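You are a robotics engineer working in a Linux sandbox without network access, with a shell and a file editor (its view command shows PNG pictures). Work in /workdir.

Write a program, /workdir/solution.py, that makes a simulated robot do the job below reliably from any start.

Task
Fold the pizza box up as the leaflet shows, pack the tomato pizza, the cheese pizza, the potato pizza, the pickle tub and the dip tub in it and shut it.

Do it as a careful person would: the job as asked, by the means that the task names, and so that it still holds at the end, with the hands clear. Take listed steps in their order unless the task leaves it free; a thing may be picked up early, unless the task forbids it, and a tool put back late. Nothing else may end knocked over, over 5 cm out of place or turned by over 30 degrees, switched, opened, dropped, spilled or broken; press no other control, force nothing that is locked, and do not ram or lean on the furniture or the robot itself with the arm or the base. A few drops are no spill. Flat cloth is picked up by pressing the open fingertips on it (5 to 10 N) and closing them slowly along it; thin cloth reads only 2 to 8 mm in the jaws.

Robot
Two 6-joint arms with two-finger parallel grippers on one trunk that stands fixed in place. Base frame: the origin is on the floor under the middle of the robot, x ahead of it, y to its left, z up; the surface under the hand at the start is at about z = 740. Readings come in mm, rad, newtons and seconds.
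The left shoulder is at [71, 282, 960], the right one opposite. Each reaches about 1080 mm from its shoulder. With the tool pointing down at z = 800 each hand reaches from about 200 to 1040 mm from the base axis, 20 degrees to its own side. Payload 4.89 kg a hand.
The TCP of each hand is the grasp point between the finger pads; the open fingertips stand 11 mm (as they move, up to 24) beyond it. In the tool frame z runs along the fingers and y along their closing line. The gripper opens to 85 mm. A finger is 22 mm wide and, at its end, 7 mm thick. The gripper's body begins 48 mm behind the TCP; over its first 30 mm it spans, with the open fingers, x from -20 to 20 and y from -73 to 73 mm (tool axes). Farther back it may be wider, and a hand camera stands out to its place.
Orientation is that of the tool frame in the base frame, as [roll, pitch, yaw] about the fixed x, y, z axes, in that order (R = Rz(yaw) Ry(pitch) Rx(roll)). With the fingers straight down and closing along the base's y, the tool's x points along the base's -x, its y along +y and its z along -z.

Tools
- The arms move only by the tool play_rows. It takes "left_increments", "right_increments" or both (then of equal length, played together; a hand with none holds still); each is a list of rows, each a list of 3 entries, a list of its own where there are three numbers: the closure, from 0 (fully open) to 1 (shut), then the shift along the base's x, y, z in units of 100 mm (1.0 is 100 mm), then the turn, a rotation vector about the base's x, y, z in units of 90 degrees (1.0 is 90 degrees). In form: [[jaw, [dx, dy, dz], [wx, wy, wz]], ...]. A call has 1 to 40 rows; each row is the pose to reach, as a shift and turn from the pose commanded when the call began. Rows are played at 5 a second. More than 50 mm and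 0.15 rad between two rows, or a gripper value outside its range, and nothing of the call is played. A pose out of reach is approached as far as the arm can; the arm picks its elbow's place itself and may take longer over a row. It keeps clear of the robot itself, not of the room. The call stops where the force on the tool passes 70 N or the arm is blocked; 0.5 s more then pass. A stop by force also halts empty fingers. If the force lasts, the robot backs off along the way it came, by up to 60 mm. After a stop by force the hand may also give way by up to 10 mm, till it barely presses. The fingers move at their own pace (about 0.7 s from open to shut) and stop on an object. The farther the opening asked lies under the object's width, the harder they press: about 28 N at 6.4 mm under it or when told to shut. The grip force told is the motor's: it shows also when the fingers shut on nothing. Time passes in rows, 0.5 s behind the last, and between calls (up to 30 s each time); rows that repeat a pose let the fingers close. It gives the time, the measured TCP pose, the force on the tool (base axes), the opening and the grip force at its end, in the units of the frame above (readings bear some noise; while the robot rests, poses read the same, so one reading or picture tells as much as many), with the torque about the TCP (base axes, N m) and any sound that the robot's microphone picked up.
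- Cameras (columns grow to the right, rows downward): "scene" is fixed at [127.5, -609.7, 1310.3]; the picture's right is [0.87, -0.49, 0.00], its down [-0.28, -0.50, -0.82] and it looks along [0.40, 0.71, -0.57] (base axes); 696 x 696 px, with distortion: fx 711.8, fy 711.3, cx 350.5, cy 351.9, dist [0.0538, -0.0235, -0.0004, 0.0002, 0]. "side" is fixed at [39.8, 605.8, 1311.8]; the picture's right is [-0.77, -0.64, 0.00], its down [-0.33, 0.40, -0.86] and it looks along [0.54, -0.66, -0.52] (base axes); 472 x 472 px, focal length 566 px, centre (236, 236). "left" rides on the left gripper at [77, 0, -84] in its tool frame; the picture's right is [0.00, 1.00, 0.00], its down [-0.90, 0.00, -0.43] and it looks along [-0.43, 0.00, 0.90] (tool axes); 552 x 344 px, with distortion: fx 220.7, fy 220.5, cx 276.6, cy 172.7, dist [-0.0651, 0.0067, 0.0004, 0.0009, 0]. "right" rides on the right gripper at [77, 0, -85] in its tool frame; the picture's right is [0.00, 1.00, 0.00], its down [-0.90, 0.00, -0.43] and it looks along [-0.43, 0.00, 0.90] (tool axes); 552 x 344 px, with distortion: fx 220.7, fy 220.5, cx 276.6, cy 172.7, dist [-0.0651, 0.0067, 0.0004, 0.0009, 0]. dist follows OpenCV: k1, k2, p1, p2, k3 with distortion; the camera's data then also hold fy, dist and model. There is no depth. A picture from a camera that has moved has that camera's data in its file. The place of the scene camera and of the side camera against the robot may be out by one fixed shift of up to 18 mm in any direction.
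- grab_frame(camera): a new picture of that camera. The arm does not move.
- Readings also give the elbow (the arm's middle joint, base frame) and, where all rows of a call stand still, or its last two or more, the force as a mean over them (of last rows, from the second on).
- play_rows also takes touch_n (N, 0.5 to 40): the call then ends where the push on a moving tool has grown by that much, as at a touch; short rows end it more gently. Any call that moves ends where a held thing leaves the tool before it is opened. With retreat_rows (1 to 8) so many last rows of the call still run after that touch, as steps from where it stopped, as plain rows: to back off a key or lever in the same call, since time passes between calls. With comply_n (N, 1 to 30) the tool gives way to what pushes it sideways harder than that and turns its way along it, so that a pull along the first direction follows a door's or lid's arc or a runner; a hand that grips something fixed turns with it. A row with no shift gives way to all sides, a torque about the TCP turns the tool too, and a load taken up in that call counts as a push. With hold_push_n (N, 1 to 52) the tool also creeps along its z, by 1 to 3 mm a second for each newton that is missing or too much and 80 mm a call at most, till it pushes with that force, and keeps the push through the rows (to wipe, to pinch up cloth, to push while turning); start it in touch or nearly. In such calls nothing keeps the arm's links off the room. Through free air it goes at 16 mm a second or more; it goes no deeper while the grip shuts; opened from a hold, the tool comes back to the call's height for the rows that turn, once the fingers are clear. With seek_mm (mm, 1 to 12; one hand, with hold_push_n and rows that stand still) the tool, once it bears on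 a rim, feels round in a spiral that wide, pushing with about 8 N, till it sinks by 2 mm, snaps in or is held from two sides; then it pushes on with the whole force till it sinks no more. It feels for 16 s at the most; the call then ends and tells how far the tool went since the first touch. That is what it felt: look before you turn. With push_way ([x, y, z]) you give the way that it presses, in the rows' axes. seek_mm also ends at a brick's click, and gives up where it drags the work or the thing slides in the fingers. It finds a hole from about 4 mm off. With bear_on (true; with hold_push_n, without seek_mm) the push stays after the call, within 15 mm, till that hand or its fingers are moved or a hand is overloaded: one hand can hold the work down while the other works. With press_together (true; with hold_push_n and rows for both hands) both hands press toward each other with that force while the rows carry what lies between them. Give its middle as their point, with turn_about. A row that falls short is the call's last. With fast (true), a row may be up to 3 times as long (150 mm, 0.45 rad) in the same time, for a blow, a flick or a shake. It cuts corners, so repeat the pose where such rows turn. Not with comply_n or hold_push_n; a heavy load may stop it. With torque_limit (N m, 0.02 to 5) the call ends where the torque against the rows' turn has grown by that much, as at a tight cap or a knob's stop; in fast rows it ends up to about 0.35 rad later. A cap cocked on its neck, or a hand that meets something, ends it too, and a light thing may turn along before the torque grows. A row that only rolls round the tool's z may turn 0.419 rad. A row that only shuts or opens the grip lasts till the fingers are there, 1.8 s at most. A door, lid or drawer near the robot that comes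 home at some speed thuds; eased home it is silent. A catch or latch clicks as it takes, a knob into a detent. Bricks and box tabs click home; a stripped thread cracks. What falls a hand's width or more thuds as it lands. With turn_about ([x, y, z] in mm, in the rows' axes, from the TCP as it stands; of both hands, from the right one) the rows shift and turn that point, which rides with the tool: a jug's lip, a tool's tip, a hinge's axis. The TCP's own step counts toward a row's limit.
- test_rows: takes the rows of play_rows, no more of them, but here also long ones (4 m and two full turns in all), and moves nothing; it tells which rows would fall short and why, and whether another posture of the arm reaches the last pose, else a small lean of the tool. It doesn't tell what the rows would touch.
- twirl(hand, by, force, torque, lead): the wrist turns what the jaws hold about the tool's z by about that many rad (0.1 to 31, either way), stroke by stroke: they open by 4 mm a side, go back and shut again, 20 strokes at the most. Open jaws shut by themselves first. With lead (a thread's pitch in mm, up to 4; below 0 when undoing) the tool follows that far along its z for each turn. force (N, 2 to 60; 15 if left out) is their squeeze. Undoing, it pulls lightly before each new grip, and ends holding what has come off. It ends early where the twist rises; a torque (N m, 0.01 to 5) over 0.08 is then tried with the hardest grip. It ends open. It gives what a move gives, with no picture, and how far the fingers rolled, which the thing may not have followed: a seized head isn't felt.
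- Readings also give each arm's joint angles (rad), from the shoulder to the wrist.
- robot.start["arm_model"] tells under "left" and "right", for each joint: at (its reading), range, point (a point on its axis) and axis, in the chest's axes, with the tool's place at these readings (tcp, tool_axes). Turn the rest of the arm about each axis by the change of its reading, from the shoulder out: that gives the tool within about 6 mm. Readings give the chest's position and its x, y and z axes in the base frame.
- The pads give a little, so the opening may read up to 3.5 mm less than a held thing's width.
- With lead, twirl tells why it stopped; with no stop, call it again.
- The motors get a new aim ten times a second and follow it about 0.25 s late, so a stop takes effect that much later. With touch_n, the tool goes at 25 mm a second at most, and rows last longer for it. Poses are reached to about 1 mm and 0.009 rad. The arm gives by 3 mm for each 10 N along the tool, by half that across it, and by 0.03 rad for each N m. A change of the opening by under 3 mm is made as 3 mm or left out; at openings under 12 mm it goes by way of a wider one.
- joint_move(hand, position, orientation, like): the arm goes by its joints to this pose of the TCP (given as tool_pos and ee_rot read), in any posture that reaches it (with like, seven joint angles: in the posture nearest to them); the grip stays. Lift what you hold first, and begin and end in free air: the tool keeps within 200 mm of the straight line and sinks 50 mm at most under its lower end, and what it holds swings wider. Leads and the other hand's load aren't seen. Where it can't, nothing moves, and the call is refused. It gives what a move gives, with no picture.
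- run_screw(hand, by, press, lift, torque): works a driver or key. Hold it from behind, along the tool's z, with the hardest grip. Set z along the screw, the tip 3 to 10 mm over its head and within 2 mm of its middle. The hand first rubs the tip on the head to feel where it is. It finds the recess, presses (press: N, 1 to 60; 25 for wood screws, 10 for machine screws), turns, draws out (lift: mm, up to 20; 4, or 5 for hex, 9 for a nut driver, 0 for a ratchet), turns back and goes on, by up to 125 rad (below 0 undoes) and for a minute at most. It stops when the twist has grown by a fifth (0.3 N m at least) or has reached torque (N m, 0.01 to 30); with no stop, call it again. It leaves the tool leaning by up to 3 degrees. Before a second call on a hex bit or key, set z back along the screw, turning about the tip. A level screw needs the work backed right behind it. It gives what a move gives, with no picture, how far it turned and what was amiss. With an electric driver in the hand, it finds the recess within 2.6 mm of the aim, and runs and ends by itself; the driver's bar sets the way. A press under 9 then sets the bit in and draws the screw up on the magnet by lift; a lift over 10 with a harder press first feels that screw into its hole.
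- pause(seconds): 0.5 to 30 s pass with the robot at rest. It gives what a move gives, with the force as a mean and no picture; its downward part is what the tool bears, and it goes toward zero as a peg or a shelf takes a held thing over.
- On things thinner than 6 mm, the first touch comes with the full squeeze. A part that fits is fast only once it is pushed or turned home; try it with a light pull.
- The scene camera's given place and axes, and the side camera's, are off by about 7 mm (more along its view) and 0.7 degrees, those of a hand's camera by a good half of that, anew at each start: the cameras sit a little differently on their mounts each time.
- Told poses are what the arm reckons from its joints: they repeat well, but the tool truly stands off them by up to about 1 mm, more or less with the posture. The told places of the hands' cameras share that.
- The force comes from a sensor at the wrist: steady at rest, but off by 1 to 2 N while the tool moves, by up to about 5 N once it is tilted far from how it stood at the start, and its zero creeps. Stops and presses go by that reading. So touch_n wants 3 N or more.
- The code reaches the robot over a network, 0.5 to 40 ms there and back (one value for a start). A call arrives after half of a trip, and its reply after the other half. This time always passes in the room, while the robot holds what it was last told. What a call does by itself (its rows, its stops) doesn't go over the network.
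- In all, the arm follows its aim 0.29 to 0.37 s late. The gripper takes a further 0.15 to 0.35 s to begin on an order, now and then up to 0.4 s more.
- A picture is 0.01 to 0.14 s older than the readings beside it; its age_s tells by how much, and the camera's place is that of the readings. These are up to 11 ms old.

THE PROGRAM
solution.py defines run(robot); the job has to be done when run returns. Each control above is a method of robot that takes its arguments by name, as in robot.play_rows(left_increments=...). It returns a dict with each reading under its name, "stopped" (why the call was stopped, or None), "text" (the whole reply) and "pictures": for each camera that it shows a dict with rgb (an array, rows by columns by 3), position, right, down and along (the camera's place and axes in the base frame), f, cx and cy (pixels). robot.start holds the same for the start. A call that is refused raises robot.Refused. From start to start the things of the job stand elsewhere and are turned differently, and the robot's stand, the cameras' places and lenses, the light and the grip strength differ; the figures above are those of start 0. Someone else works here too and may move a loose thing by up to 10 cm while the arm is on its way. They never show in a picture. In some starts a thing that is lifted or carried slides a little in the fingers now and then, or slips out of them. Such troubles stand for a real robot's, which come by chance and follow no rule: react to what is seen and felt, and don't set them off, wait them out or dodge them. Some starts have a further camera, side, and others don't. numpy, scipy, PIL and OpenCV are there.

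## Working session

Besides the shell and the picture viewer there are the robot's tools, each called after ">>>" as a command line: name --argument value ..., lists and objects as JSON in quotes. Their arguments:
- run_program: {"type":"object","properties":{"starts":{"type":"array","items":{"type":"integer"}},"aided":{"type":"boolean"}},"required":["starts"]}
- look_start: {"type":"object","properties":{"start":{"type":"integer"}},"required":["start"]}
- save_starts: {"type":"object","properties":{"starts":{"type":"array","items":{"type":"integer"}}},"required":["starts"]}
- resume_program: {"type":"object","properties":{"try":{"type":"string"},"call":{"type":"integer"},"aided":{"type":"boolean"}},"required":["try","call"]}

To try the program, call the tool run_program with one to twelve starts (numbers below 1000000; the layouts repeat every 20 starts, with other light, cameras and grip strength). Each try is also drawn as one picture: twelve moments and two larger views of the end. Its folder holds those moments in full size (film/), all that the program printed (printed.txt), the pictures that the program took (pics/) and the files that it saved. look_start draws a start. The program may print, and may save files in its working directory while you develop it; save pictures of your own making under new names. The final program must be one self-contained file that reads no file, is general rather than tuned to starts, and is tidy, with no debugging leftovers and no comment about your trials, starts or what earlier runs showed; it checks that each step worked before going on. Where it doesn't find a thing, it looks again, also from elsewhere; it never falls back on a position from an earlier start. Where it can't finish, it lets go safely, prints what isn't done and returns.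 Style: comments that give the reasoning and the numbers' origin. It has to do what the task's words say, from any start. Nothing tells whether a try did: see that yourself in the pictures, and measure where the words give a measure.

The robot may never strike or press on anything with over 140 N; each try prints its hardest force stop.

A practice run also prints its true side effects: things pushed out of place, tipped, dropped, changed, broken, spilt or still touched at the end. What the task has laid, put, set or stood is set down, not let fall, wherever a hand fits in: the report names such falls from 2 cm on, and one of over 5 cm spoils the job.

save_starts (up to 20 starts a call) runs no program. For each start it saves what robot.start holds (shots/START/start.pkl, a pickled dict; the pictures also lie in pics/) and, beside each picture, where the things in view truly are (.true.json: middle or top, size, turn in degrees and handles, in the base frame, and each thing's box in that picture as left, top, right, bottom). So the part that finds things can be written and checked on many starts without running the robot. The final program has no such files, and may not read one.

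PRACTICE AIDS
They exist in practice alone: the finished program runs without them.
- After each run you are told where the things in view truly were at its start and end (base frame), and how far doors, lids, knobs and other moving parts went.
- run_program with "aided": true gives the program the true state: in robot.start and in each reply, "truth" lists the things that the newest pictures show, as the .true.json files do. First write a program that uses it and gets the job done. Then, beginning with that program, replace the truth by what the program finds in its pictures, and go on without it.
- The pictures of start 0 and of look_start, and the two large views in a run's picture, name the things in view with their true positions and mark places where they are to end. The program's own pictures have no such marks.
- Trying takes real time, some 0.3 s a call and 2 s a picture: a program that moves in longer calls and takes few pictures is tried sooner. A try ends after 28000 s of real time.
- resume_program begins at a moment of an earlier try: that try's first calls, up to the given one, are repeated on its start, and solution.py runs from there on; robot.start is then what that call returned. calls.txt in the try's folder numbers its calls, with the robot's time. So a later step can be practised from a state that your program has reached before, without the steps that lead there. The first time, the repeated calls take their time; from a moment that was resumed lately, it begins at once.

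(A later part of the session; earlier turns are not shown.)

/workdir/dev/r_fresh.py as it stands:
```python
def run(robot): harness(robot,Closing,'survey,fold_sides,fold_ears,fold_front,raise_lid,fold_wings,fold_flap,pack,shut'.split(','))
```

View /workdir/pics/v.png

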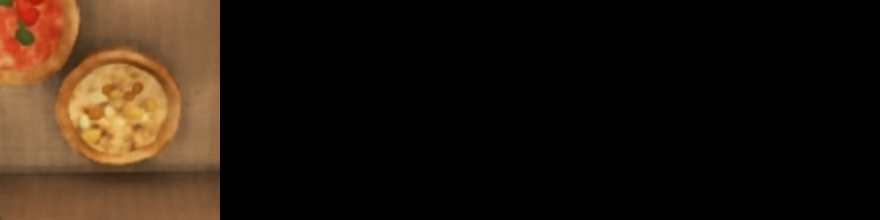

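```bash
cd /workdir; ls; ls src; wc -l src/*.py; cat build.sh fresh.sh
```

```text
__pycache__
build.sh
dev
exp.sh
fresh.sh
lg.sh
pics
resume.sh
runs
shots
sl.sh
solution.py
src
start0
a_base.py
b_vision.py
c_food.py
d_arms.py
e_job.py
f_tray.py
g_lid.py
h_pack.py
i_close.py
j_run.py
z_debug.py
  154 src/a_base.py
  220 src/b_vision.py
  103 src/c_food.py
   87 src/d_arms.py
  185 src/e_job.py
  299 src/f_tray.py
  223 src/g_lid.py
  277 src/h_pack.py
  105 src/i_close.py
   23 src/j_run.py
  100 src/z_debug.py
 1776 total
#!/bin/bash
# usage: build.sh [extra files appended for development]
cd /workdir; cat src/[a-y]_*.py "$@" > solution.py; python -m py_compile solution.py && wc -l solution.py
#!/bin/bash
cd /workdir; echo "def run(robot): harness(robot,$1,'$2'.split(','))" > dev/r_fresh.py
./build.sh src/z_debug.py dev/r_fresh.py
```

```bash
cd /workdir; cat src/a_base.py src/b_vision.py
```

```text
"""Fold a pizza box from its flat blank, pack three pizzas and two tubs, and shut it.

Units are mm, newtons, seconds and degrees.  Most places are given in the box frame: its origin is
on the table under the middle of the base panel, y points to the lid, x to the side wall that is
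nearer to the robot, z up.  The hand on the side of the front wall is the "front hand", the other
the "lid hand".  Everything is found with the two hand cameras, which first correct their own
mounting errors on the blank.
"""
import cv2
import numpy as np
from scipy.optimize import least_squares
from scipy.spatial.transform import Rotation

X, Y, Z = np.eye(3)
HANDS = ("left", "right")
TABLE = 740.0


class Trouble(Exception):
    """A step did not work."""


def sind(a):
    return np.sin(np.radians(a))


def cosd(a):
    return np.cos(np.radians(a))


def unit(v):
    v = np.asarray(v, float)
    return v / np.linalg.norm(v, axis=-1, keepdims=True)


def turn(axis, angle):
    return Rotation.from_rotvec(unit(axis) * np.radians(angle)).as_matrix()


def wrap(angle):
    return (angle + 180) % 360 - 180


# ------------------------------------------------------------------ the blank

CARD = 3.0  # thickness; the creases pivot in its middle
SIDE_HINGE, SIDE_EDGE, EAR_HINGE = 86.4, 136.0, 88.3
FRONT_HINGE, TOP_HINGE, INNER_HINGE, FRONT_EDGE = -91.6, -140.5, -147.4, -194.6
BACK_HINGE, LID_HINGE, FLAP_HINGE, FLAP_EDGE = 91.7, 140.7, 313.5, 354.0
WING_HINGE, WING_EDGE = 82.0, 123.2
NEAR, FAR = 1, -1  # sign of box x


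def panel_table():
    """name: (parent, a point of the crease, way out from the crease, outline), all lying flat.

    The outlines were measured in rectified pictures of the blank.
    """
    def strip(y0, w0, y1, w1):
        return [(-w0, y0), (w0, y0), (w1, y1), (-w1, y1)]

    panels = {
        "base": (None, None, None, strip(FRONT_HINGE, SIDE_HINGE, BACK_HINGE, SIDE_HINGE)),
        "front": ("base", FRONT_HINGE * Y, -Y, strip(FRONT_HINGE, 87.5, TOP_HINGE, 87.5)),
        "top": ("front", TOP_HINGE * Y, -Y, strip(TOP_HINGE, 84.5, INNER_HINGE, 84.5)),
        "inner": ("top", INNER_HINGE * Y, -Y, strip(INNER_HINGE, 84, FRONT_EDGE, 82)),
        "back": ("base", BACK_HINGE * Y, Y, strip(BACK_HINGE, 87.5, LID_HINGE, 87.5)),
        "lid": ("back", LID_HINGE * Y, Y, strip(LID_HINGE, WING_HINGE, FLAP_HINGE, WING_HINGE)),
        "flap": ("lid", FLAP_HINGE * Y, Y, strip(FLAP_HINGE, 77, FLAP_EDGE, 65)),
    }
    for s in (NEAR, FAR):
        def own(points):
            return [(s * x, y) for x, y in points]

        panels["side", s] = ("base", s * SIDE_HINGE * X, s * X, own(
            [(SIDE_HINGE, -EAR_HINGE), (SIDE_EDGE, -EAR_HINGE), (SIDE_EDGE, EAR_HINGE),
             (SIDE_HINGE, EAR_HINGE)]))
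        for t, end in ((-1, 149.0), (1, 144.0)):
            panels["ear", s, t] = (("side", s), t * EAR_HINGE * Y, t * Y, own(
                [(90, t * EAR_HINGE), (134, t * EAR_HINGE), (134, t * (end - 19.5)),
                 (125, t * end), (90, t * end)]))
        panels["wing", s] = ("lid", s * WING_HINGE * X, s * X, own(
            [(WING_HINGE, 147), (91, 150), (99, 155), (107, 163), (114, 172.5), (WING_EDGE, 191),
             (WING_EDGE, 291.5), (WING_HINGE, 307)]))
        panels["tab", s] = ("inner", FRONT_EDGE * Y, -Y, own(
            [(30, FRONT_EDGE), (66, FRONT_EDGE), (65, FRONT_EDGE - 2.6), (31, FRONT_EDGE - 2.6)]))
    return panels


PANELS = panel_table()


def panel_frames(folds):
    """Each panel's rigid move (R, t) from lying flat, for the crease angles in folds."""
    frames = {}
    for name, (parent, point, out, _) in PANELS.items():
        R, t = frames.get(parent, (np.eye(3), np.zeros(3)))
        if folds.get(name):
            Q, pivot = turn(np.cross(out, Z), folds[name]), point + Z * CARD / 2
            R, t = R @ Q, R @ (pivot - Q @ pivot) + t
        frames[name] = R, t
    return frames


def rim_points(outline, spacing=6.0):
    """Points along an outline, kept off its corners, and the outline's direction at each."""
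    corners = np.array([(x, y, 0.0) for x, y in outline])
    points, ways = [], []
    for a, b in zip(corners, np.roll(corners, -1, axis=0)):
        n = int(np.linalg.norm(b - a) / spacing)
        for share in (np.arange(n) + 1) / (n + 1):
            points.append(a + share * (b - a))
            ways.append(unit(b - a))
    return corners, np.array(points), np.array(ways)


RIMS = {name: rim_points(panel[3]) for name, panel in PANELS.items()}


def reach(opening):
    """How far the fingertips stand beyond the TCP: 11 mm open, 24 mm shut."""
    return float(np.interp(opening, [0, 20, 42.5, 65, 85], [23.9, 23.9, 22.3, 17.8, 10.7]))


def tool_axes(along, camera):
    """The tool's axes with the fingers along `along` and the camera on the side `camera`."""
    z = unit(along)
    x = unit(camera - z * np.dot(camera, z))
    return np.c_[x, np.cross(z, x), z]


class Box:
    """The box frame.  The blank is symmetric, so with the lid on the left the frame is mirrored."""

    def __init__(self, x, y, yaw, mirror=None):
        self.place = np.array([x, y, yaw], float)
        self.mirror = cosd(yaw) > 0 if mirror is None else mirror
        self.origin = np.array([x, y, TABLE])
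        self.axes = turn(Z, yaw) * [-1 if self.mirror else 1, 1, 1]

    def at(self, place):
        return Box(*place, mirror=self.mirror)

    def world(self, p):
        return np.asarray(p, float) @ self.axes.T + self.origin

    def local(self, p):
        return (np.asarray(p, float) - self.origin) @ self.axes

    def pose(self, tip, along=-Z, camera=X, opening=0.0, asked=None):
        """(TCP, axes, opening asked) that puts the middle between the fingertips at `tip`."""
        R = tool_axes(self.axes @ along, self.axes @ camera)
        return self.world(tip) - R[:, 2] * reach(opening), R, opening if asked is None else asked


# ------------------------------------------------------------------ seeing the box

class View:
    """A hand camera's picture.  mount corrects the told camera: a shift and a turn in its axes."""

    def __init__(self, picture, hand, mount):
        self.hand, self.mount = hand, mount
        self.rgb = np.asarray(picture["rgb"], np.float32)[..., :3]
        self.told = np.array(picture["position"], float)
        told_axes = np.array([picture[k] for k in ("right", "down", "along")], float).T
        self.told_axes = Rotation.from_matrix(told_axes).as_matrix()
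        self.focal = np.array([picture["f"], picture.get("fy", picture["f"])], float)
        self.centre = np.array([picture["cx"], picture["cy"]], float)
        self.lens = np.array(picture.get("dist", [0] * 5), float)
        # Table, floor and gripper all stay near or under the picture's upper middle brightness;
        # the black gripper is below 0.42 of it.
        self.black = 0.42 * np.percentile(self.rgb[..., 1], 70)
        # The least tan things in sight are grey or white, and so tell the camera's colour cast.
        self.cast = np.percentile(tan_level(self.rgb)[self.rgb[..., 1] > 1.5 * self.black], 25)

    def camera(self, mount=None):
        mount = self.mount if mount is None else mount
        tilt = Rotation.from_rotvec(np.radians(mount[3:])).as_matrix()
        return self.told + self.told_axes @ mount[:3], self.told_axes @ tilt

    def project(self, points, mount=None):
        position, axes = self.camera(mount)
        p = (points - position) @ axes
        depth = np.maximum(p[..., 2], 1.0)
        # The lens model only holds within the picture (1.7 focal lengths to a corner).
        x, y = (np.clip(p[..., k] / depth, -1.9, 1.9) for k in (0, 1))
        k1, k2, p1, p2, k3 = self.lens
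        r = x * x + y * y
        gain = 1 + r * (k1 + r * (k2 + r * k3))
        bent = np.stack([x * gain + 2 * p1 * x * y + p2 * (r + 2 * x * x),
                         y * gain + 2 * p2 * x * y + p1 * (r + 2 * y * y)], -1)
        return self.centre + self.focal * bent

    def onto(self, pixels, height):
        """Where the rays through the pixels reach that height."""
        K = np.array([[self.focal[0], 0, self.centre[0]], [0, self.focal[1], self.centre[1]], Z])
        flat = cv2.undistortPoints(np.reshape(pixels, (-1, 1, 2)).astype(float), K, self.lens)[:, 0]
        position, axes = self.camera()
        rays = np.c_[flat, np.ones(len(flat))] @ axes.T
        return position + rays * ((height - position[2]) / np.minimum(rays[:, 2], -0.05))[:, None]

    def colour(self, pixels):
        """Colours at an n x m x 2 array of pixels; black outside the picture."""
        pixels = pixels.astype(np.float32)
        return cv2.remap(self.rgb, pixels[..., 0], pixels[..., 1], cv2.INTER_LINEAR)

    def shows(self, pixels, margin):
        size = np.array(self.rgb.shape[1::-1])
        return np.all((pixels >= margin) & (pixels <= size - 1 - margin), axis=-1)


def tan_level(rgb):
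    """Green over blue: about 0.3 higher on card than on the grey table, in light and in shade."""
    return np.log((rgb[..., 1] + 6) / (rgb[..., 2] + 6))


class Outline:
    """The points of the model's rims that lie on its outline in a view, with outward normals."""

    def __init__(self, view, box, folds, ignore=()):
        self.view = view
        eye = box.local(view.camera()[0])
        cover = np.zeros(2 * np.array(view.rgb.shape[:2]), np.uint8)
        names, flats, pixels, normals = [], [], [], []
        for name, (R, t) in panel_frames(folds).items():
            corners, points, ways = RIMS[name]
            # Cut edges look dark, so the outline is that of the face turned to the camera.  Only
            # those that point upward are lit; where they are in sight, the other face bounds them.
            face = Z * (CARD if (eye - t) @ R[:, 2] > CARD / 2 else 0)
            cuts = np.cross(ways, Z)
            cuts = cuts * np.sign(np.sum(cuts * (points - points.mean(0)), 1))[:, None] @ R.T
            lit = (cuts[:, 2] > 0.3) & (np.sum(cuts * (eye - points @ R.T - t), 1) > 0)
            points = points + np.where(lit[:, None], Z * CARD - face, face)
            rim, ahead, hull = (view.project(box.world(p @ R.T + t))
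                                for p in (points, points + ways, np.r_[corners + face, points]))
            cv2.fillConvexPoly(cover, cv2.convexHull(np.int32(16 * hull + 4)), 1, shift=3)
            if name not in ignore:
                normal = unit((ahead - rim) @ [[0, 1], [-1, 0]] + 1e-9)
                outward = np.sign(np.sum(normal * (rim - hull.mean(0)), 1))
                names += [name] * len(points)
                flats.append(points)
                pixels.append(rim)
                normals.append(normal * outward[:, None])
        flats, pixels, normals = map(np.concatenate, (flats, pixels, normals))
        keep = view.shows(pixels, 8)
        for step, covered in ((-3, 1), (1.2, 0), (3, 0), (6, 0)):
            column, row = np.int32(2 * (pixels + step * normals) + 1).T
            keep &= cover[row.clip(0, len(cover) - 1), column.clip(0, cover.shape[1] - 1)] == covered
        self.panel = np.array([list(PANELS).index(name) for name in names])[keep]
        self.flats, self.pixels, self.normals = flats[keep], pixels[keep], normals[keep]

    def points(self, frames):
        R, t = (np.array(part)[self.panel] for part in zip(*frames.values()))
        return np.einsum("nij,nj->ni", R, self.flats) + t

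    def find_edges(self, radius):
        """Search along each normal for the step from card to anything else but the gripper."""
        view, count = self.view, len(self.pixels)
        self.found, self.hidden = np.zeros(count, bool), np.zeros(count, bool)
        self.edges = self.pixels
        if not count:
            return
        steps = np.arange(-radius - 4, radius + 4.1, 0.5)
        line = self.pixels[:, None] + steps[:, None] * self.normals[:, None]
        across = self.normals[:, None, ::-1] * [1, -1]
        rgb = np.mean([view.colour(line + k * across) for k in (-1, 0, 1)], 0)
        # The two sides of a step are judged 1.5 to 4 pixels from it, beyond the lens's blur.
        bands = np.lib.stride_tricks.sliding_window_view(rgb, 6, axis=1).mean(-1)
        inner, outer = bands[:, :-11], bands[:, 11:]
        clear = (outer[..., 1] > view.black) & (inner[..., 0] > 0.6 * view.black)
        contrast = np.where(clear, tan_level(inner) - tan_level(outer), 0)
        best = np.argmax(contrast * (1 - 0.3 * np.abs(steps[8:-8]) / radius), 1)
        rows = np.arange(count)
        # The share of card in each pixel, summed across the step, gives its place within a pixel.
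        grey = (outer[rows, best, 1] + 6) / (outer[rows, best, 2] + 6)
        window = rgb[rows[:, None], best[:, None] + np.arange(17)] + 6
        tan = window[..., 1] - grey[:, None] * window[..., 2]
        share = np.clip(tan / np.maximum(tan[:, :5].mean(1), 1)[:, None], 0, 1)
        offset = steps[best + 2] - 0.1 + 0.5 * share[:, 2:15].sum(1)
        self.edges = self.pixels + offset[:, None] * self.normals
        self.found = contrast[rows, best] > 0.09
        self.hidden = ~clear[:, len(clear[0]) // 2]


def search_box(views, box, folds, span, swing, step, ignore=()):
    """The box's place, within `span` mm and `swing` degrees, where card best fills the outline.

    Each outline point gives a pair of probes, one `step` inside and one outside of it.
    """
    shifts = np.arange(-span, span + 1e-6, step / 2)
    turns = np.arange(-swing, swing + 1e-6, step / 5)  # moves the farthest corner by about a step
    grid = np.stack(np.meshgrid(shifts, shifts, [0.0], indexing="ij"), -1).reshape(-1, 3)
    score = np.zeros((len(turns), len(grid)))
    for view in views:
        rim = Outline(view, box, folds, ignore)
        every = max(1, len(rim.pixels) // 70)
        points = box.world(rim.points(panel_frames(folds)))[::every]
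        if len(points) < 10:
            continue
        ways = unit(view.onto((rim.pixels + rim.normals)[::every], points[:, 2]) - points)
        smooth = cv2.GaussianBlur(view.rgb, (0, 0), 1.5)
        level = np.where(smooth[..., 0] > 0.8 * view.black, tan_level(smooth), np.nan)
        for k, angle in enumerate(turns):
            inside, outside = (
                cv2.remap(level, view.project(
                    (points + side * step * ways - box.origin) @ turn(Z, angle).T
                    + box.origin + grid[:, None]).astype(np.float32), None,
                    cv2.INTER_NEAREST, borderValue=np.nan) for side in (-1, 1))
            score[k] += np.nansum(np.clip(inside - outside, -0.2, 0.2), 1)
    k, cell = np.unravel_index(np.argmax(score), score.shape)
    return box.at(box.place + [*grid[cell, :2], turns[k]])


class Fit:
    """Fit the box's place, some crease angles and, if asked, the cameras' mounts to outlines.

    free maps each crease to be measured to how far (degrees) it may be from its value in folds.
    """

    def __init__(self, views, box, folds, free=None, ignore=(), mounts=False, loose=(20, 20, 8),
                 radii=(9, 6, 4, 3, 2.5)):
        free = free or {}
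        hands = sorted({view.hand for view in views}) if mounts else []
        start = np.r_[box.place, [folds.get(name, 0.0) for name in free], np.zeros(6 * len(hands))]
        # The task gives the hand cameras' errors as about 4 mm (more along the view), 0.4 degrees.
        spread = np.r_[loose, list(free.values()), [4, 4, 8, 0.4, 0.4, 0.4] * len(hands)]
        told = {view.hand: view.mount for view in views}

        def unpack(v):
            fixes = dict(zip(hands, v[3 + len(free):].reshape(-1, 6)))
            return box.at(v[:3]), {**folds, **dict(zip(free, v[3:]))}, {**told, **fixes}

        def misses(v):
            there, angles, fixes = unpack(v)
            frames = panel_frames(angles)
            return [np.sum(rim.normals * (rim.view.project(
                there.world(rim.points(frames)), fixes[rim.view.hand]) - rim.edges), 1)
                for rim in rims]

        def cost(v):
            seen = np.concatenate([m[rim.found] for m, rim in zip(misses(v), rims)])
            # Cauchy weights: a false edge (food, the other arm) counts for next to nothing.
            seen = np.sign(seen) * scale * np.sqrt(np.log1p((seen / scale) ** 2))
            return np.r_[seen, 2 * (v - start) / spread]

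        v = start
        for radius in radii:
            self.box, self.folds, self.mounts = unpack(v)
            for view in views:
                view.mount = self.mounts[view.hand]
            rims = [Outline(view, self.box, self.folds, ignore) for view in views]
            for rim in rims:
                rim.find_edges(radius)
            scale = radius / 4
            result = least_squares(cost, v, x_scale=spread, max_nfev=12, ftol=1e-4)
            v = result.x
        self.box, self.folds, self.mounts = unpack(v)
        self.rims, self.misses = rims, misses(v)
        self.on = np.concatenate([rim.found & (np.abs(m) < 0.6 * radii[-1])
                                  for m, rim in zip(self.misses, rims)])
        self.open = self.on | ~np.concatenate([rim.hidden for rim in rims])
        self.panel = np.concatenate([rim.panel for rim in rims])
        self.doubt = dict(zip(["x", "y", "yaw", *free], 2 * np.sqrt(np.diag(
            np.linalg.inv(result.jac.T @ result.jac)))))

    def support(self, *names):
        """How many outline points (of these panels) lie on an edge, and their share of those in sight."""
        own = np.isin(self.panel, [list(PANELS).index(name) for name in names or PANELS])
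        on = int(np.sum(self.on & own))
        return on, on / max(1, np.sum(self.open & own))

    def score(self):
        return 2 * np.sum(self.on) - np.sum(self.open)
```

```bash
cd /workdir; cat src/c_food.py src/d_arms.py src/e_job.py
```

```text
# ------------------------------------------------------------------ seeing the food

# All five are round.  kind: the rim's radius and height, the mix of log red, green and blue that is
# high on it (crust is orange, the pickle lid green, the dip lid white), and its least step there.
KINDS = {
    "pizza": (28.5, 17.5, (1, 0, -1), 0.2),
    "pickle tub": (22.0, 21.0, (-1, 2, -1), 0.4),
    "dip tub": (22.0, 21.0, (0, 0, 1), 0.05),
}
RAYS = np.array([(cosd(a), sind(a), 0) for a in range(0, 360, 10)])


class Disc:
    """The round top of a thing of this kind, fitted near `centre` and named by its colours."""

    def __init__(self, view, kind, centre):
        self.view, self.kind, self.name, self.pallor = view, kind, None, 0.0
        # White on light grey is faint, so the dark ring printed on the dip's lid is tried first.
        for printed in (True, False) if kind == "dip tub" else (False,):
            self.centre = np.array(centre, float)
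            if all(self.fit_circle(span, printed) > need for span, need in ((9, 0.35), (6, 0.45), (4, 0.7))):
                self.name = self.judge(printed)
                break

    def rings(self, radii):
        """Log colours on circles round the centre, as rays by radii, and which rays are in sight."""
        pixels = self.view.project(self.centre + RAYS[:, None] * np.reshape(radii, (-1, 1)))
        rgb = self.view.colour(pixels)
        return np.log(rgb + 6), np.all(rgb.max(-1) > 0.7 * self.view.black, 1)

    def fit_circle(self, span, printed):
        """Move the centre to fit the rim, or the printed ring; returns the share of rays that agree."""
        radius, _, mix, least = KINDS[self.kind]
        radius -= 2.6 * printed
        radii = radius + np.arange(-span - 3, span + 3.1, 0.5)
        colours, use = self.rings(radii)
        level = np.float32(colours @ mix)
        filled = cv2.morphologyEx(level, cv2.MORPH_CLOSE, np.ones((1, 9)))  # without thin dark lines
        if printed:
            strength = (filled - level)[:, 6:-6]
        else:
            filled = np.lib.stride_tricks.sliding_window_view(filled, 5, axis=1).mean(-1)
            strength = filled[:, :-8] - filled[:, 8:]
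            # Toward the camera the thing's side is seen, and the top's rim is no outline.
            use &= RAYS @ unit((self.view.camera()[0] - self.centre) * [1, 1, 0]) < 0.55
        if use.sum() < 12:
            return 0.0
        found, strength = radii[6:-6][strength[use].argmax(1)], strength[use].max(1)

        def misses(v):
            return found - radius - v[2] - RAYS[use, :2] @ v[:2]

        v = least_squares(lambda v: np.r_[misses(v), v[2]], np.zeros(3), loss="cauchy", f_scale=span / 4).x
        self.centre[:2] += v[:2]
        agree = (np.abs(misses(v)) < (1.1 if printed else 1.8)) & (strength > least)
        return np.mean(agree) if abs(v[2]) < 0.6 * span else 0.0

    def judge(self, printed):
        """The thing's name, or None: other food and the leaflet's drawings are roundish too."""
        radius = KINDS[self.kind][0]
        middle, rim = (np.median(self.rings(radius * np.array(shares))[0], (0, 1))
                       for shares in (np.linspace(0.1, 0.64, 10), (0.86, 0.92)))
        red, yellow = -np.diff(middle)
        crust_red, crust_yellow = -np.diff(rim)
        if self.kind == "pickle tub":
            return self.kind if red < -0.15 and yellow > 0.3 else None
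        if self.kind == "dip tub":
            around = self.rings(radius + np.array([6, 10, 14]))[0][..., 2]
            stands_out = printed or middle[2] > np.percentile(around, 85) + 0.05
            return self.kind if stands_out and abs(yellow - self.view.cast) < 0.15 else None
        # Against the crust, tomato is 0.3 to 0.5 redder; the other two are 0.1 to 0.25 less red.
        # Cheese is about as yellow as the crust, potato 0.2 paler.
        if crust_yellow - self.view.cast < 0.3 or -0.05 < red - crust_red < 0.18:
            return None
        self.pallor = crust_yellow - yellow
        return "tomato pizza" if red > crust_red else "pale pizza"


def find_food(view, kind, around, span, floor=TABLE):
    """The things of this kind that stand on `floor` within `span` of `around`, in x and in y."""
    radius, height, mix, least = KINDS[kind]
    cell = 2.0
    steps = np.arange(-span - 50, span + 50.1, cell)
    grid = np.stack(np.meshgrid(around[0] + steps, around[1] + steps, [floor + height], indexing="ij"), -1)[:, :, 0]
    rgb = view.colour(view.project(grid))
    in_sight = np.float32(rgb.max(-1) > 0.8 * view.black)
    level = np.float32(np.log(rgb + 6) @ mix) * in_sight
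    u, v = np.meshgrid(*[np.arange(-24, 25) * cell] * 2)
    offset, sector = np.hypot(u, v), np.degrees(np.arctan2(u, v)) % 360 // 60
    ring = (offset > radius + 4) & (offset < radius + 14)
    means = []
    for mask in [offset < radius - 2] + [ring & (sector == k) for k in range(6)]:
        total, share = (cv2.filter2D(image, -1, np.float32(mask / mask.sum())) for image in (level, in_sight))
        means.append(np.where(share > 0.5, total / np.maximum(share, 0.5), -np.inf))
    # A disc stands out from five sixths of its surroundings; an edge or a corner does not.
    rest = np.sort(means[1:], 0)
    score = np.where(np.isfinite(rest[-3]), means[0] - np.maximum(rest[-2], -9), 0).astype(np.float32)
    peaks = np.argwhere((score == cv2.dilate(score, np.ones((21, 21)))) & (score > 0.6 * least))
    peaks = sorted(map(tuple, peaks), key=lambda peak: -score[peak])[:120]
    # In the hand's shadow the contrast may give no peak, so the expected place is tried as well.
    discs = [Disc(view, kind, seed) for seed in [(*around[:2], floor + height), *(grid[peak] for peak in peaks)]]
    return [disc for disc in discs if disc.name and np.abs(disc.centre[:2] - around[:2]).max() < span]

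# ------------------------------------------------------------------ moving the arms

SAME = (None, None, None)  # a waypoint that repeats the one before it: 0.2 s of waiting


class Arms:
    """Turns waypoints (TCP, axes, opening; None keeps the last value) into rows."""

    def __init__(self, robot):
        self.robot, self.reply, self.aim, self.clicks = robot, robot.start, {}, 0
        for hand in HANDS:
            opening = self.opening(hand)
            self.aim[hand] = (None, None, 0.0 if opening < 12 else min(opening, 85.0))
            self.sync(hand)

    def measured(self, hand):
        axes = Rotation.from_euler("xyz", self.reply[hand + "_ee_rot"]).as_matrix()
        return np.array(self.reply[hand + "_tool_pos"], float), axes

    def opening(self, hand):
        return self.reply[hand + "_width"]

    def force(self, hand):
        return np.array(self.reply[hand + "_ft_force"], float)

    def tip(self, hand):
        position, axes = self.measured(hand)
        return position + axes[:, 2] * reach(self.opening(hand))

    def sync(self, hand):
        """Rows count from the pose last commanded; after a stop, that is where the hand is."""
        self.aim[hand] = (*self.measured(hand), self.aim[hand][2])

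    def rows(self, paths, step, swing):
        """Poses for each hand, at most `step` mm and `swing` degrees apart."""
        rows = {hand: [self.aim[hand]] for hand in paths}
        for k in range(max(map(len, paths.values()))):
            legs = {}
            for hand, path in paths.items():
                old = rows[hand][-1]
                way = tuple(path[k]) + SAME if k < len(path) else SAME
                p, R, w = (b if a is None else a for a, b in zip(way, old))
                legs[hand] = old, p - old[0], Rotation.from_matrix(R @ old[1].T).as_rotvec(), w - old[2]
            count = int(np.ceil(max(max(np.linalg.norm(dp) / step, np.degrees(np.linalg.norm(dr)) / swing)
                                    for _, dp, dr, _ in legs.values()))) or 1
            for hand, ((p, R, w), dp, dr, dw) in legs.items():
                rows[hand] += [(p + u * dp, Rotation.from_rotvec(u * dr).as_matrix() @ R, w + u * dw)
                               for u in (np.arange(count) + 1) / count]
        return {hand: poses[1:] for hand, poses in rows.items()}

    def increments(self, rows):
        return {hand + "_increments": [
            [float(np.clip(1 - w / 85, 0, 1)), ((p - self.aim[hand][0]) / 100).tolist(),
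             (Rotation.from_matrix(R @ self.aim[hand][1].T).as_rotvec() / (np.pi / 2)).tolist()]
            for p, R, w in poses] for hand, poses in rows.items()}

    def move(self, paths, step=45.0, swing=8.0, **options):
        """Play the paths together.  Returns "touch" or "lost" if that ended them, else None."""
        rows = self.rows(paths, step, swing)
        for first in range(0, len(next(iter(rows.values()))), 40):
            part = {hand: poses[first:first + 40] for hand, poses in rows.items()}
            try:
                self.reply = self.robot.play_rows(**self.increments(part), **options)
            except self.robot.Refused as refusal:
                raise Trouble(f"a move was refused: {refusal}")
            self.aim.update({hand: poses[-1] for hand, poses in part.items()})
            self.clicks += self.reply["text"].count("click")
            stopped = self.reply["stopped"] or ""
            short = "out of reach" in self.reply["text"]
            if stopped or short or "hold_push_n" in options:
                for hand in paths:
                    self.sync(hand)
            if "as much" in stopped:
                return "touch"
            if "held thing" in stopped:
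                return "lost"
            if stopped or short:
                raise Trouble(f"a move stopped: {stopped or 'out of reach'}")
        return None

    def go(self, hand, *path, **options):
        return self.move({hand: path}, **options)

    def pause(self, seconds):
        self.reply = self.robot.pause(seconds=seconds)


# ------------------------------------------------------------------ the job

DOWN = tool_axes(-Z, -X)  # fingers down, camera on the robot's side


def side_of(hand):
    return 1 if hand == "left" else -1


def other(hand):
    return HANDS[1 - HANDS.index(hand)]


class Hands:
    """What both hands do again and again: look, hold the box, let go."""

    def __init__(self, robot):
        self.robot, self.arms = robot, Arms(robot)
        self.mounts = {hand: np.zeros(6) for hand in HANDS}
        self.box, self.home, self.folds = None, None, {}
        self.front = self.lid = self.holder = None
        self.hold_push, self.hold_zero = 0.0, np.zeros(3)
        self.clamped, self.clamp_height = False, 0.0
        self.food, self.packed, self.load = {}, [], None

    def view(self, hand):
        return View(self.robot.grab_frame(camera=hand)["pictures"][hand], hand, self.mounts[hand])

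    def end(self, hand):
        """The sign of box y at this hand's end of the box."""
        return 1 if hand == self.lid else -1

    def tip(self, hand):
        return self.box.local(self.arms.tip(hand))

    def force(self, hand):
        return self.arms.force(hand) @ self.box.axes

    def find_blank(self):
        """Search the table from above; if the blank is not there, from two other places."""
        for x, y in ((430, 190), (560, 190), (430, 380)):
            self.arms.move({h: [(np.array([x, side_of(h) * y, TABLE + 330]), DOWN, 85.0)] for h in HANDS})
            views = [self.view(hand) for hand in HANDS]
            # It is 550 mm long, so it lies roughly along the table's edge, either way round.
            fits = []
            for yaw in (0, 180):
                box = search_box(views, Box(x + 50, 0, yaw), {}, 260, 48, 20)
                fits.append(Fit(views, search_box(views, box, {}, 24, 5, 8), {}, mounts=True))
            fit = max(fits, key=Fit.support)
            count, share = fit.support()
            if count > 120 and share > 0.7:
                self.box = fit.box
                self.front, self.lid = HANDS[::-1] if fit.box.mirror else HANDS
                return views
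        raise Trouble("the blank was not found")

    def survey(self):
        """Find the blank, then calibrate both cameras on it.

        Seen with the tool turned a quarter either way, a camera's shift on its mount moves the
        blank in opposite ways, which tells it apart from the blank's own place.
        """
        views = self.find_blank()
        for camera, x, inset, z in ((1, 0, 0, 220), (0, 30, 10, 140), (-1, 0, -45, 200)):
            self.arms.move({hand: [self.box.pose(
                (x, 95 + self.end(hand) * (175 - inset), z),
                camera=camera * self.end(hand) * Y if camera else X, opening=85.0)] for hand in HANDS})
            views += [self.view(hand) for hand in HANDS]
        fit = Fit(views, self.box, {}, mounts=True)
        if fit.support()[1] < 0.75:
            raise Trouble("the pictures of the blank do not agree")
        self.box, self.mounts = fit.box, fit.mounts

    def raised(self, hand, height):
        """The waypoint straight above the hand at which its fingertips are at least that high."""
        p, R, opening = self.arms.aim[hand]
        return (p + Z * max(0.0, TABLE + height - p[2] - R[2, 2] * reach(opening)),)

    def see(self, views, guesses=({},), free=None, **options):
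        """Place the box in the pictures; of several guesses at its creases, keep the best."""
        box = self.box
        for _ in range(2):
            fit = max((Fit(views, box, {**self.folds, **guess}, free, **options) for guess in guesses),
                      key=Fit.score)
            count, share = fit.support()
            if count >= 35 and share > 0.6:
                self.box, self.folds = fit.box, fit.folds
                return fit
            # Someone may have moved it by up to 100 mm.
            box = search_box(views, self.box, {**self.folds, **guesses[0]}, 110, 20, 10)
        raise Trouble("the box was not recognised")

    def look(self, hand, spots, guesses=({},), free=None, camera=X, **options):
        """Look down on the box from a spot (box frame); if that fails, also from the next one."""
        views = []
        for spot in spots:
            self.arms.go(hand, self.raised(hand, spot[2] - 90), self.box.pose(spot, camera=camera, opening=85.0))
            self.arms.sync(hand)
            views.append(self.view(hand))
            try:
                return self.see(views, guesses, free, **options)
            except Trouble:
                continue
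        raise Trouble("the box was not recognised")

    def withdraw(self, hand, height=200, opening=0.0):
        """Up and back to the hand's own end of the box, out of the other hand's way."""
        self.arms.go(hand, self.raised(hand, 100),
                     self.box.pose((0, 60 + self.end(hand) * 270, height), asked=opening))

    def hold(self, hand, y=20, tilt=30, push=45):
        """Press the base onto the table with shut fingers, leaning away from the other hand."""
        if self.holder == hand:
            return
        was = self.holder
        self.release()
        if was:
            self.withdraw(was)
        t = self.end(hand)
        along = np.array([0, -t * sind(tilt), -cosd(tilt)])
        self.arms.go(hand, self.raised(hand, 110), self.box.pose((0, t * y, 100), along),
                     self.box.pose((0, t * y, 8), along))
        self.holder, self.hold_push, self.hold_zero = hand, push, self.force(hand)
        self.bear([SAME] * 6)
        if (self.force(hand) - self.hold_zero)[2] < 0.6 * push or abs(self.tip(hand)[2] - 6) > 6:
            raise Trouble("the base is not held")

    def bear(self, path):
        self.arms.go(self.holder, *path, step=3, hold_push_n=self.hold_push, bear_on=True,
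                     push_way=[0, 0, -1])

    def brace(self, force):
        """Let the holder push the base sideways against a load to come.

        The arm is far softer (0.35 mm a newton) than the table's grip on the card, so without
        this the table would carry all of the load, and the card would creep.
        """
        for _ in range(2):
            lacking = (force + self.force(self.holder) - self.hold_zero) * [1, 1, 0]
            if np.linalg.norm(lacking) < 3:
                return
            self.bear([(self.arms.aim[self.holder][0] + self.box.axes @ lacking * 0.35,), SAME])

    def release(self):
        if self.clamped:
            self.clamped = False
            self.arms.go(self.front, (None, None, 32.0), SAME, SAME, self.raised(self.front, 75))
        if self.holder:
            self.brace(np.zeros(3))  # a braced finger would drag the box as it lifts
            hand, self.holder = self.holder, None
            self.arms.go(hand, (self.arms.aim[hand][0] + 40 * Z,))
            self.arms.sync(hand)

    def let_go(self):
        """After trouble: open on any card, back off along the fingers, and rise."""
        holder, self.holder, self.clamped = self.holder, None, False
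        for hand in (self.lid or "right", self.front or "left"):
            try:
                self.arms.sync(hand)
                p, R, opening = self.arms.aim[hand]
                if hand != holder and self.arms.opening(hand) < 15:
                    self.arms.go(hand, (p, R, self.arms.opening(hand) + 15), SAME, SAME)
                self.arms.go(hand, (p - 45 * R[:, 2],))
                # Fingers that a force stop has halted stay limp till they are opened.
                self.arms.go(hand, self.raised(hand, 230), (None, None, 85.0))
                self.arms.sync(hand)
                if self.box:
                    self.withdraw(hand, 280, 85.0)
            except Trouble as trouble:
                print(f"The {hand} hand did not get clear: {trouble}.")

    def until(self, what, done, act, tries=4):
        """Act till the check says done; after trouble, let go and look anew."""
        for attempt in range(tries + 1):
            try:
                if done():
                    return
                if attempt < tries:
                    act(attempt)
            except Trouble as trouble:
                print(f"While trying to {what}: {trouble}.")
                self.let_go()
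        raise Trouble(f"could not {what}")
```

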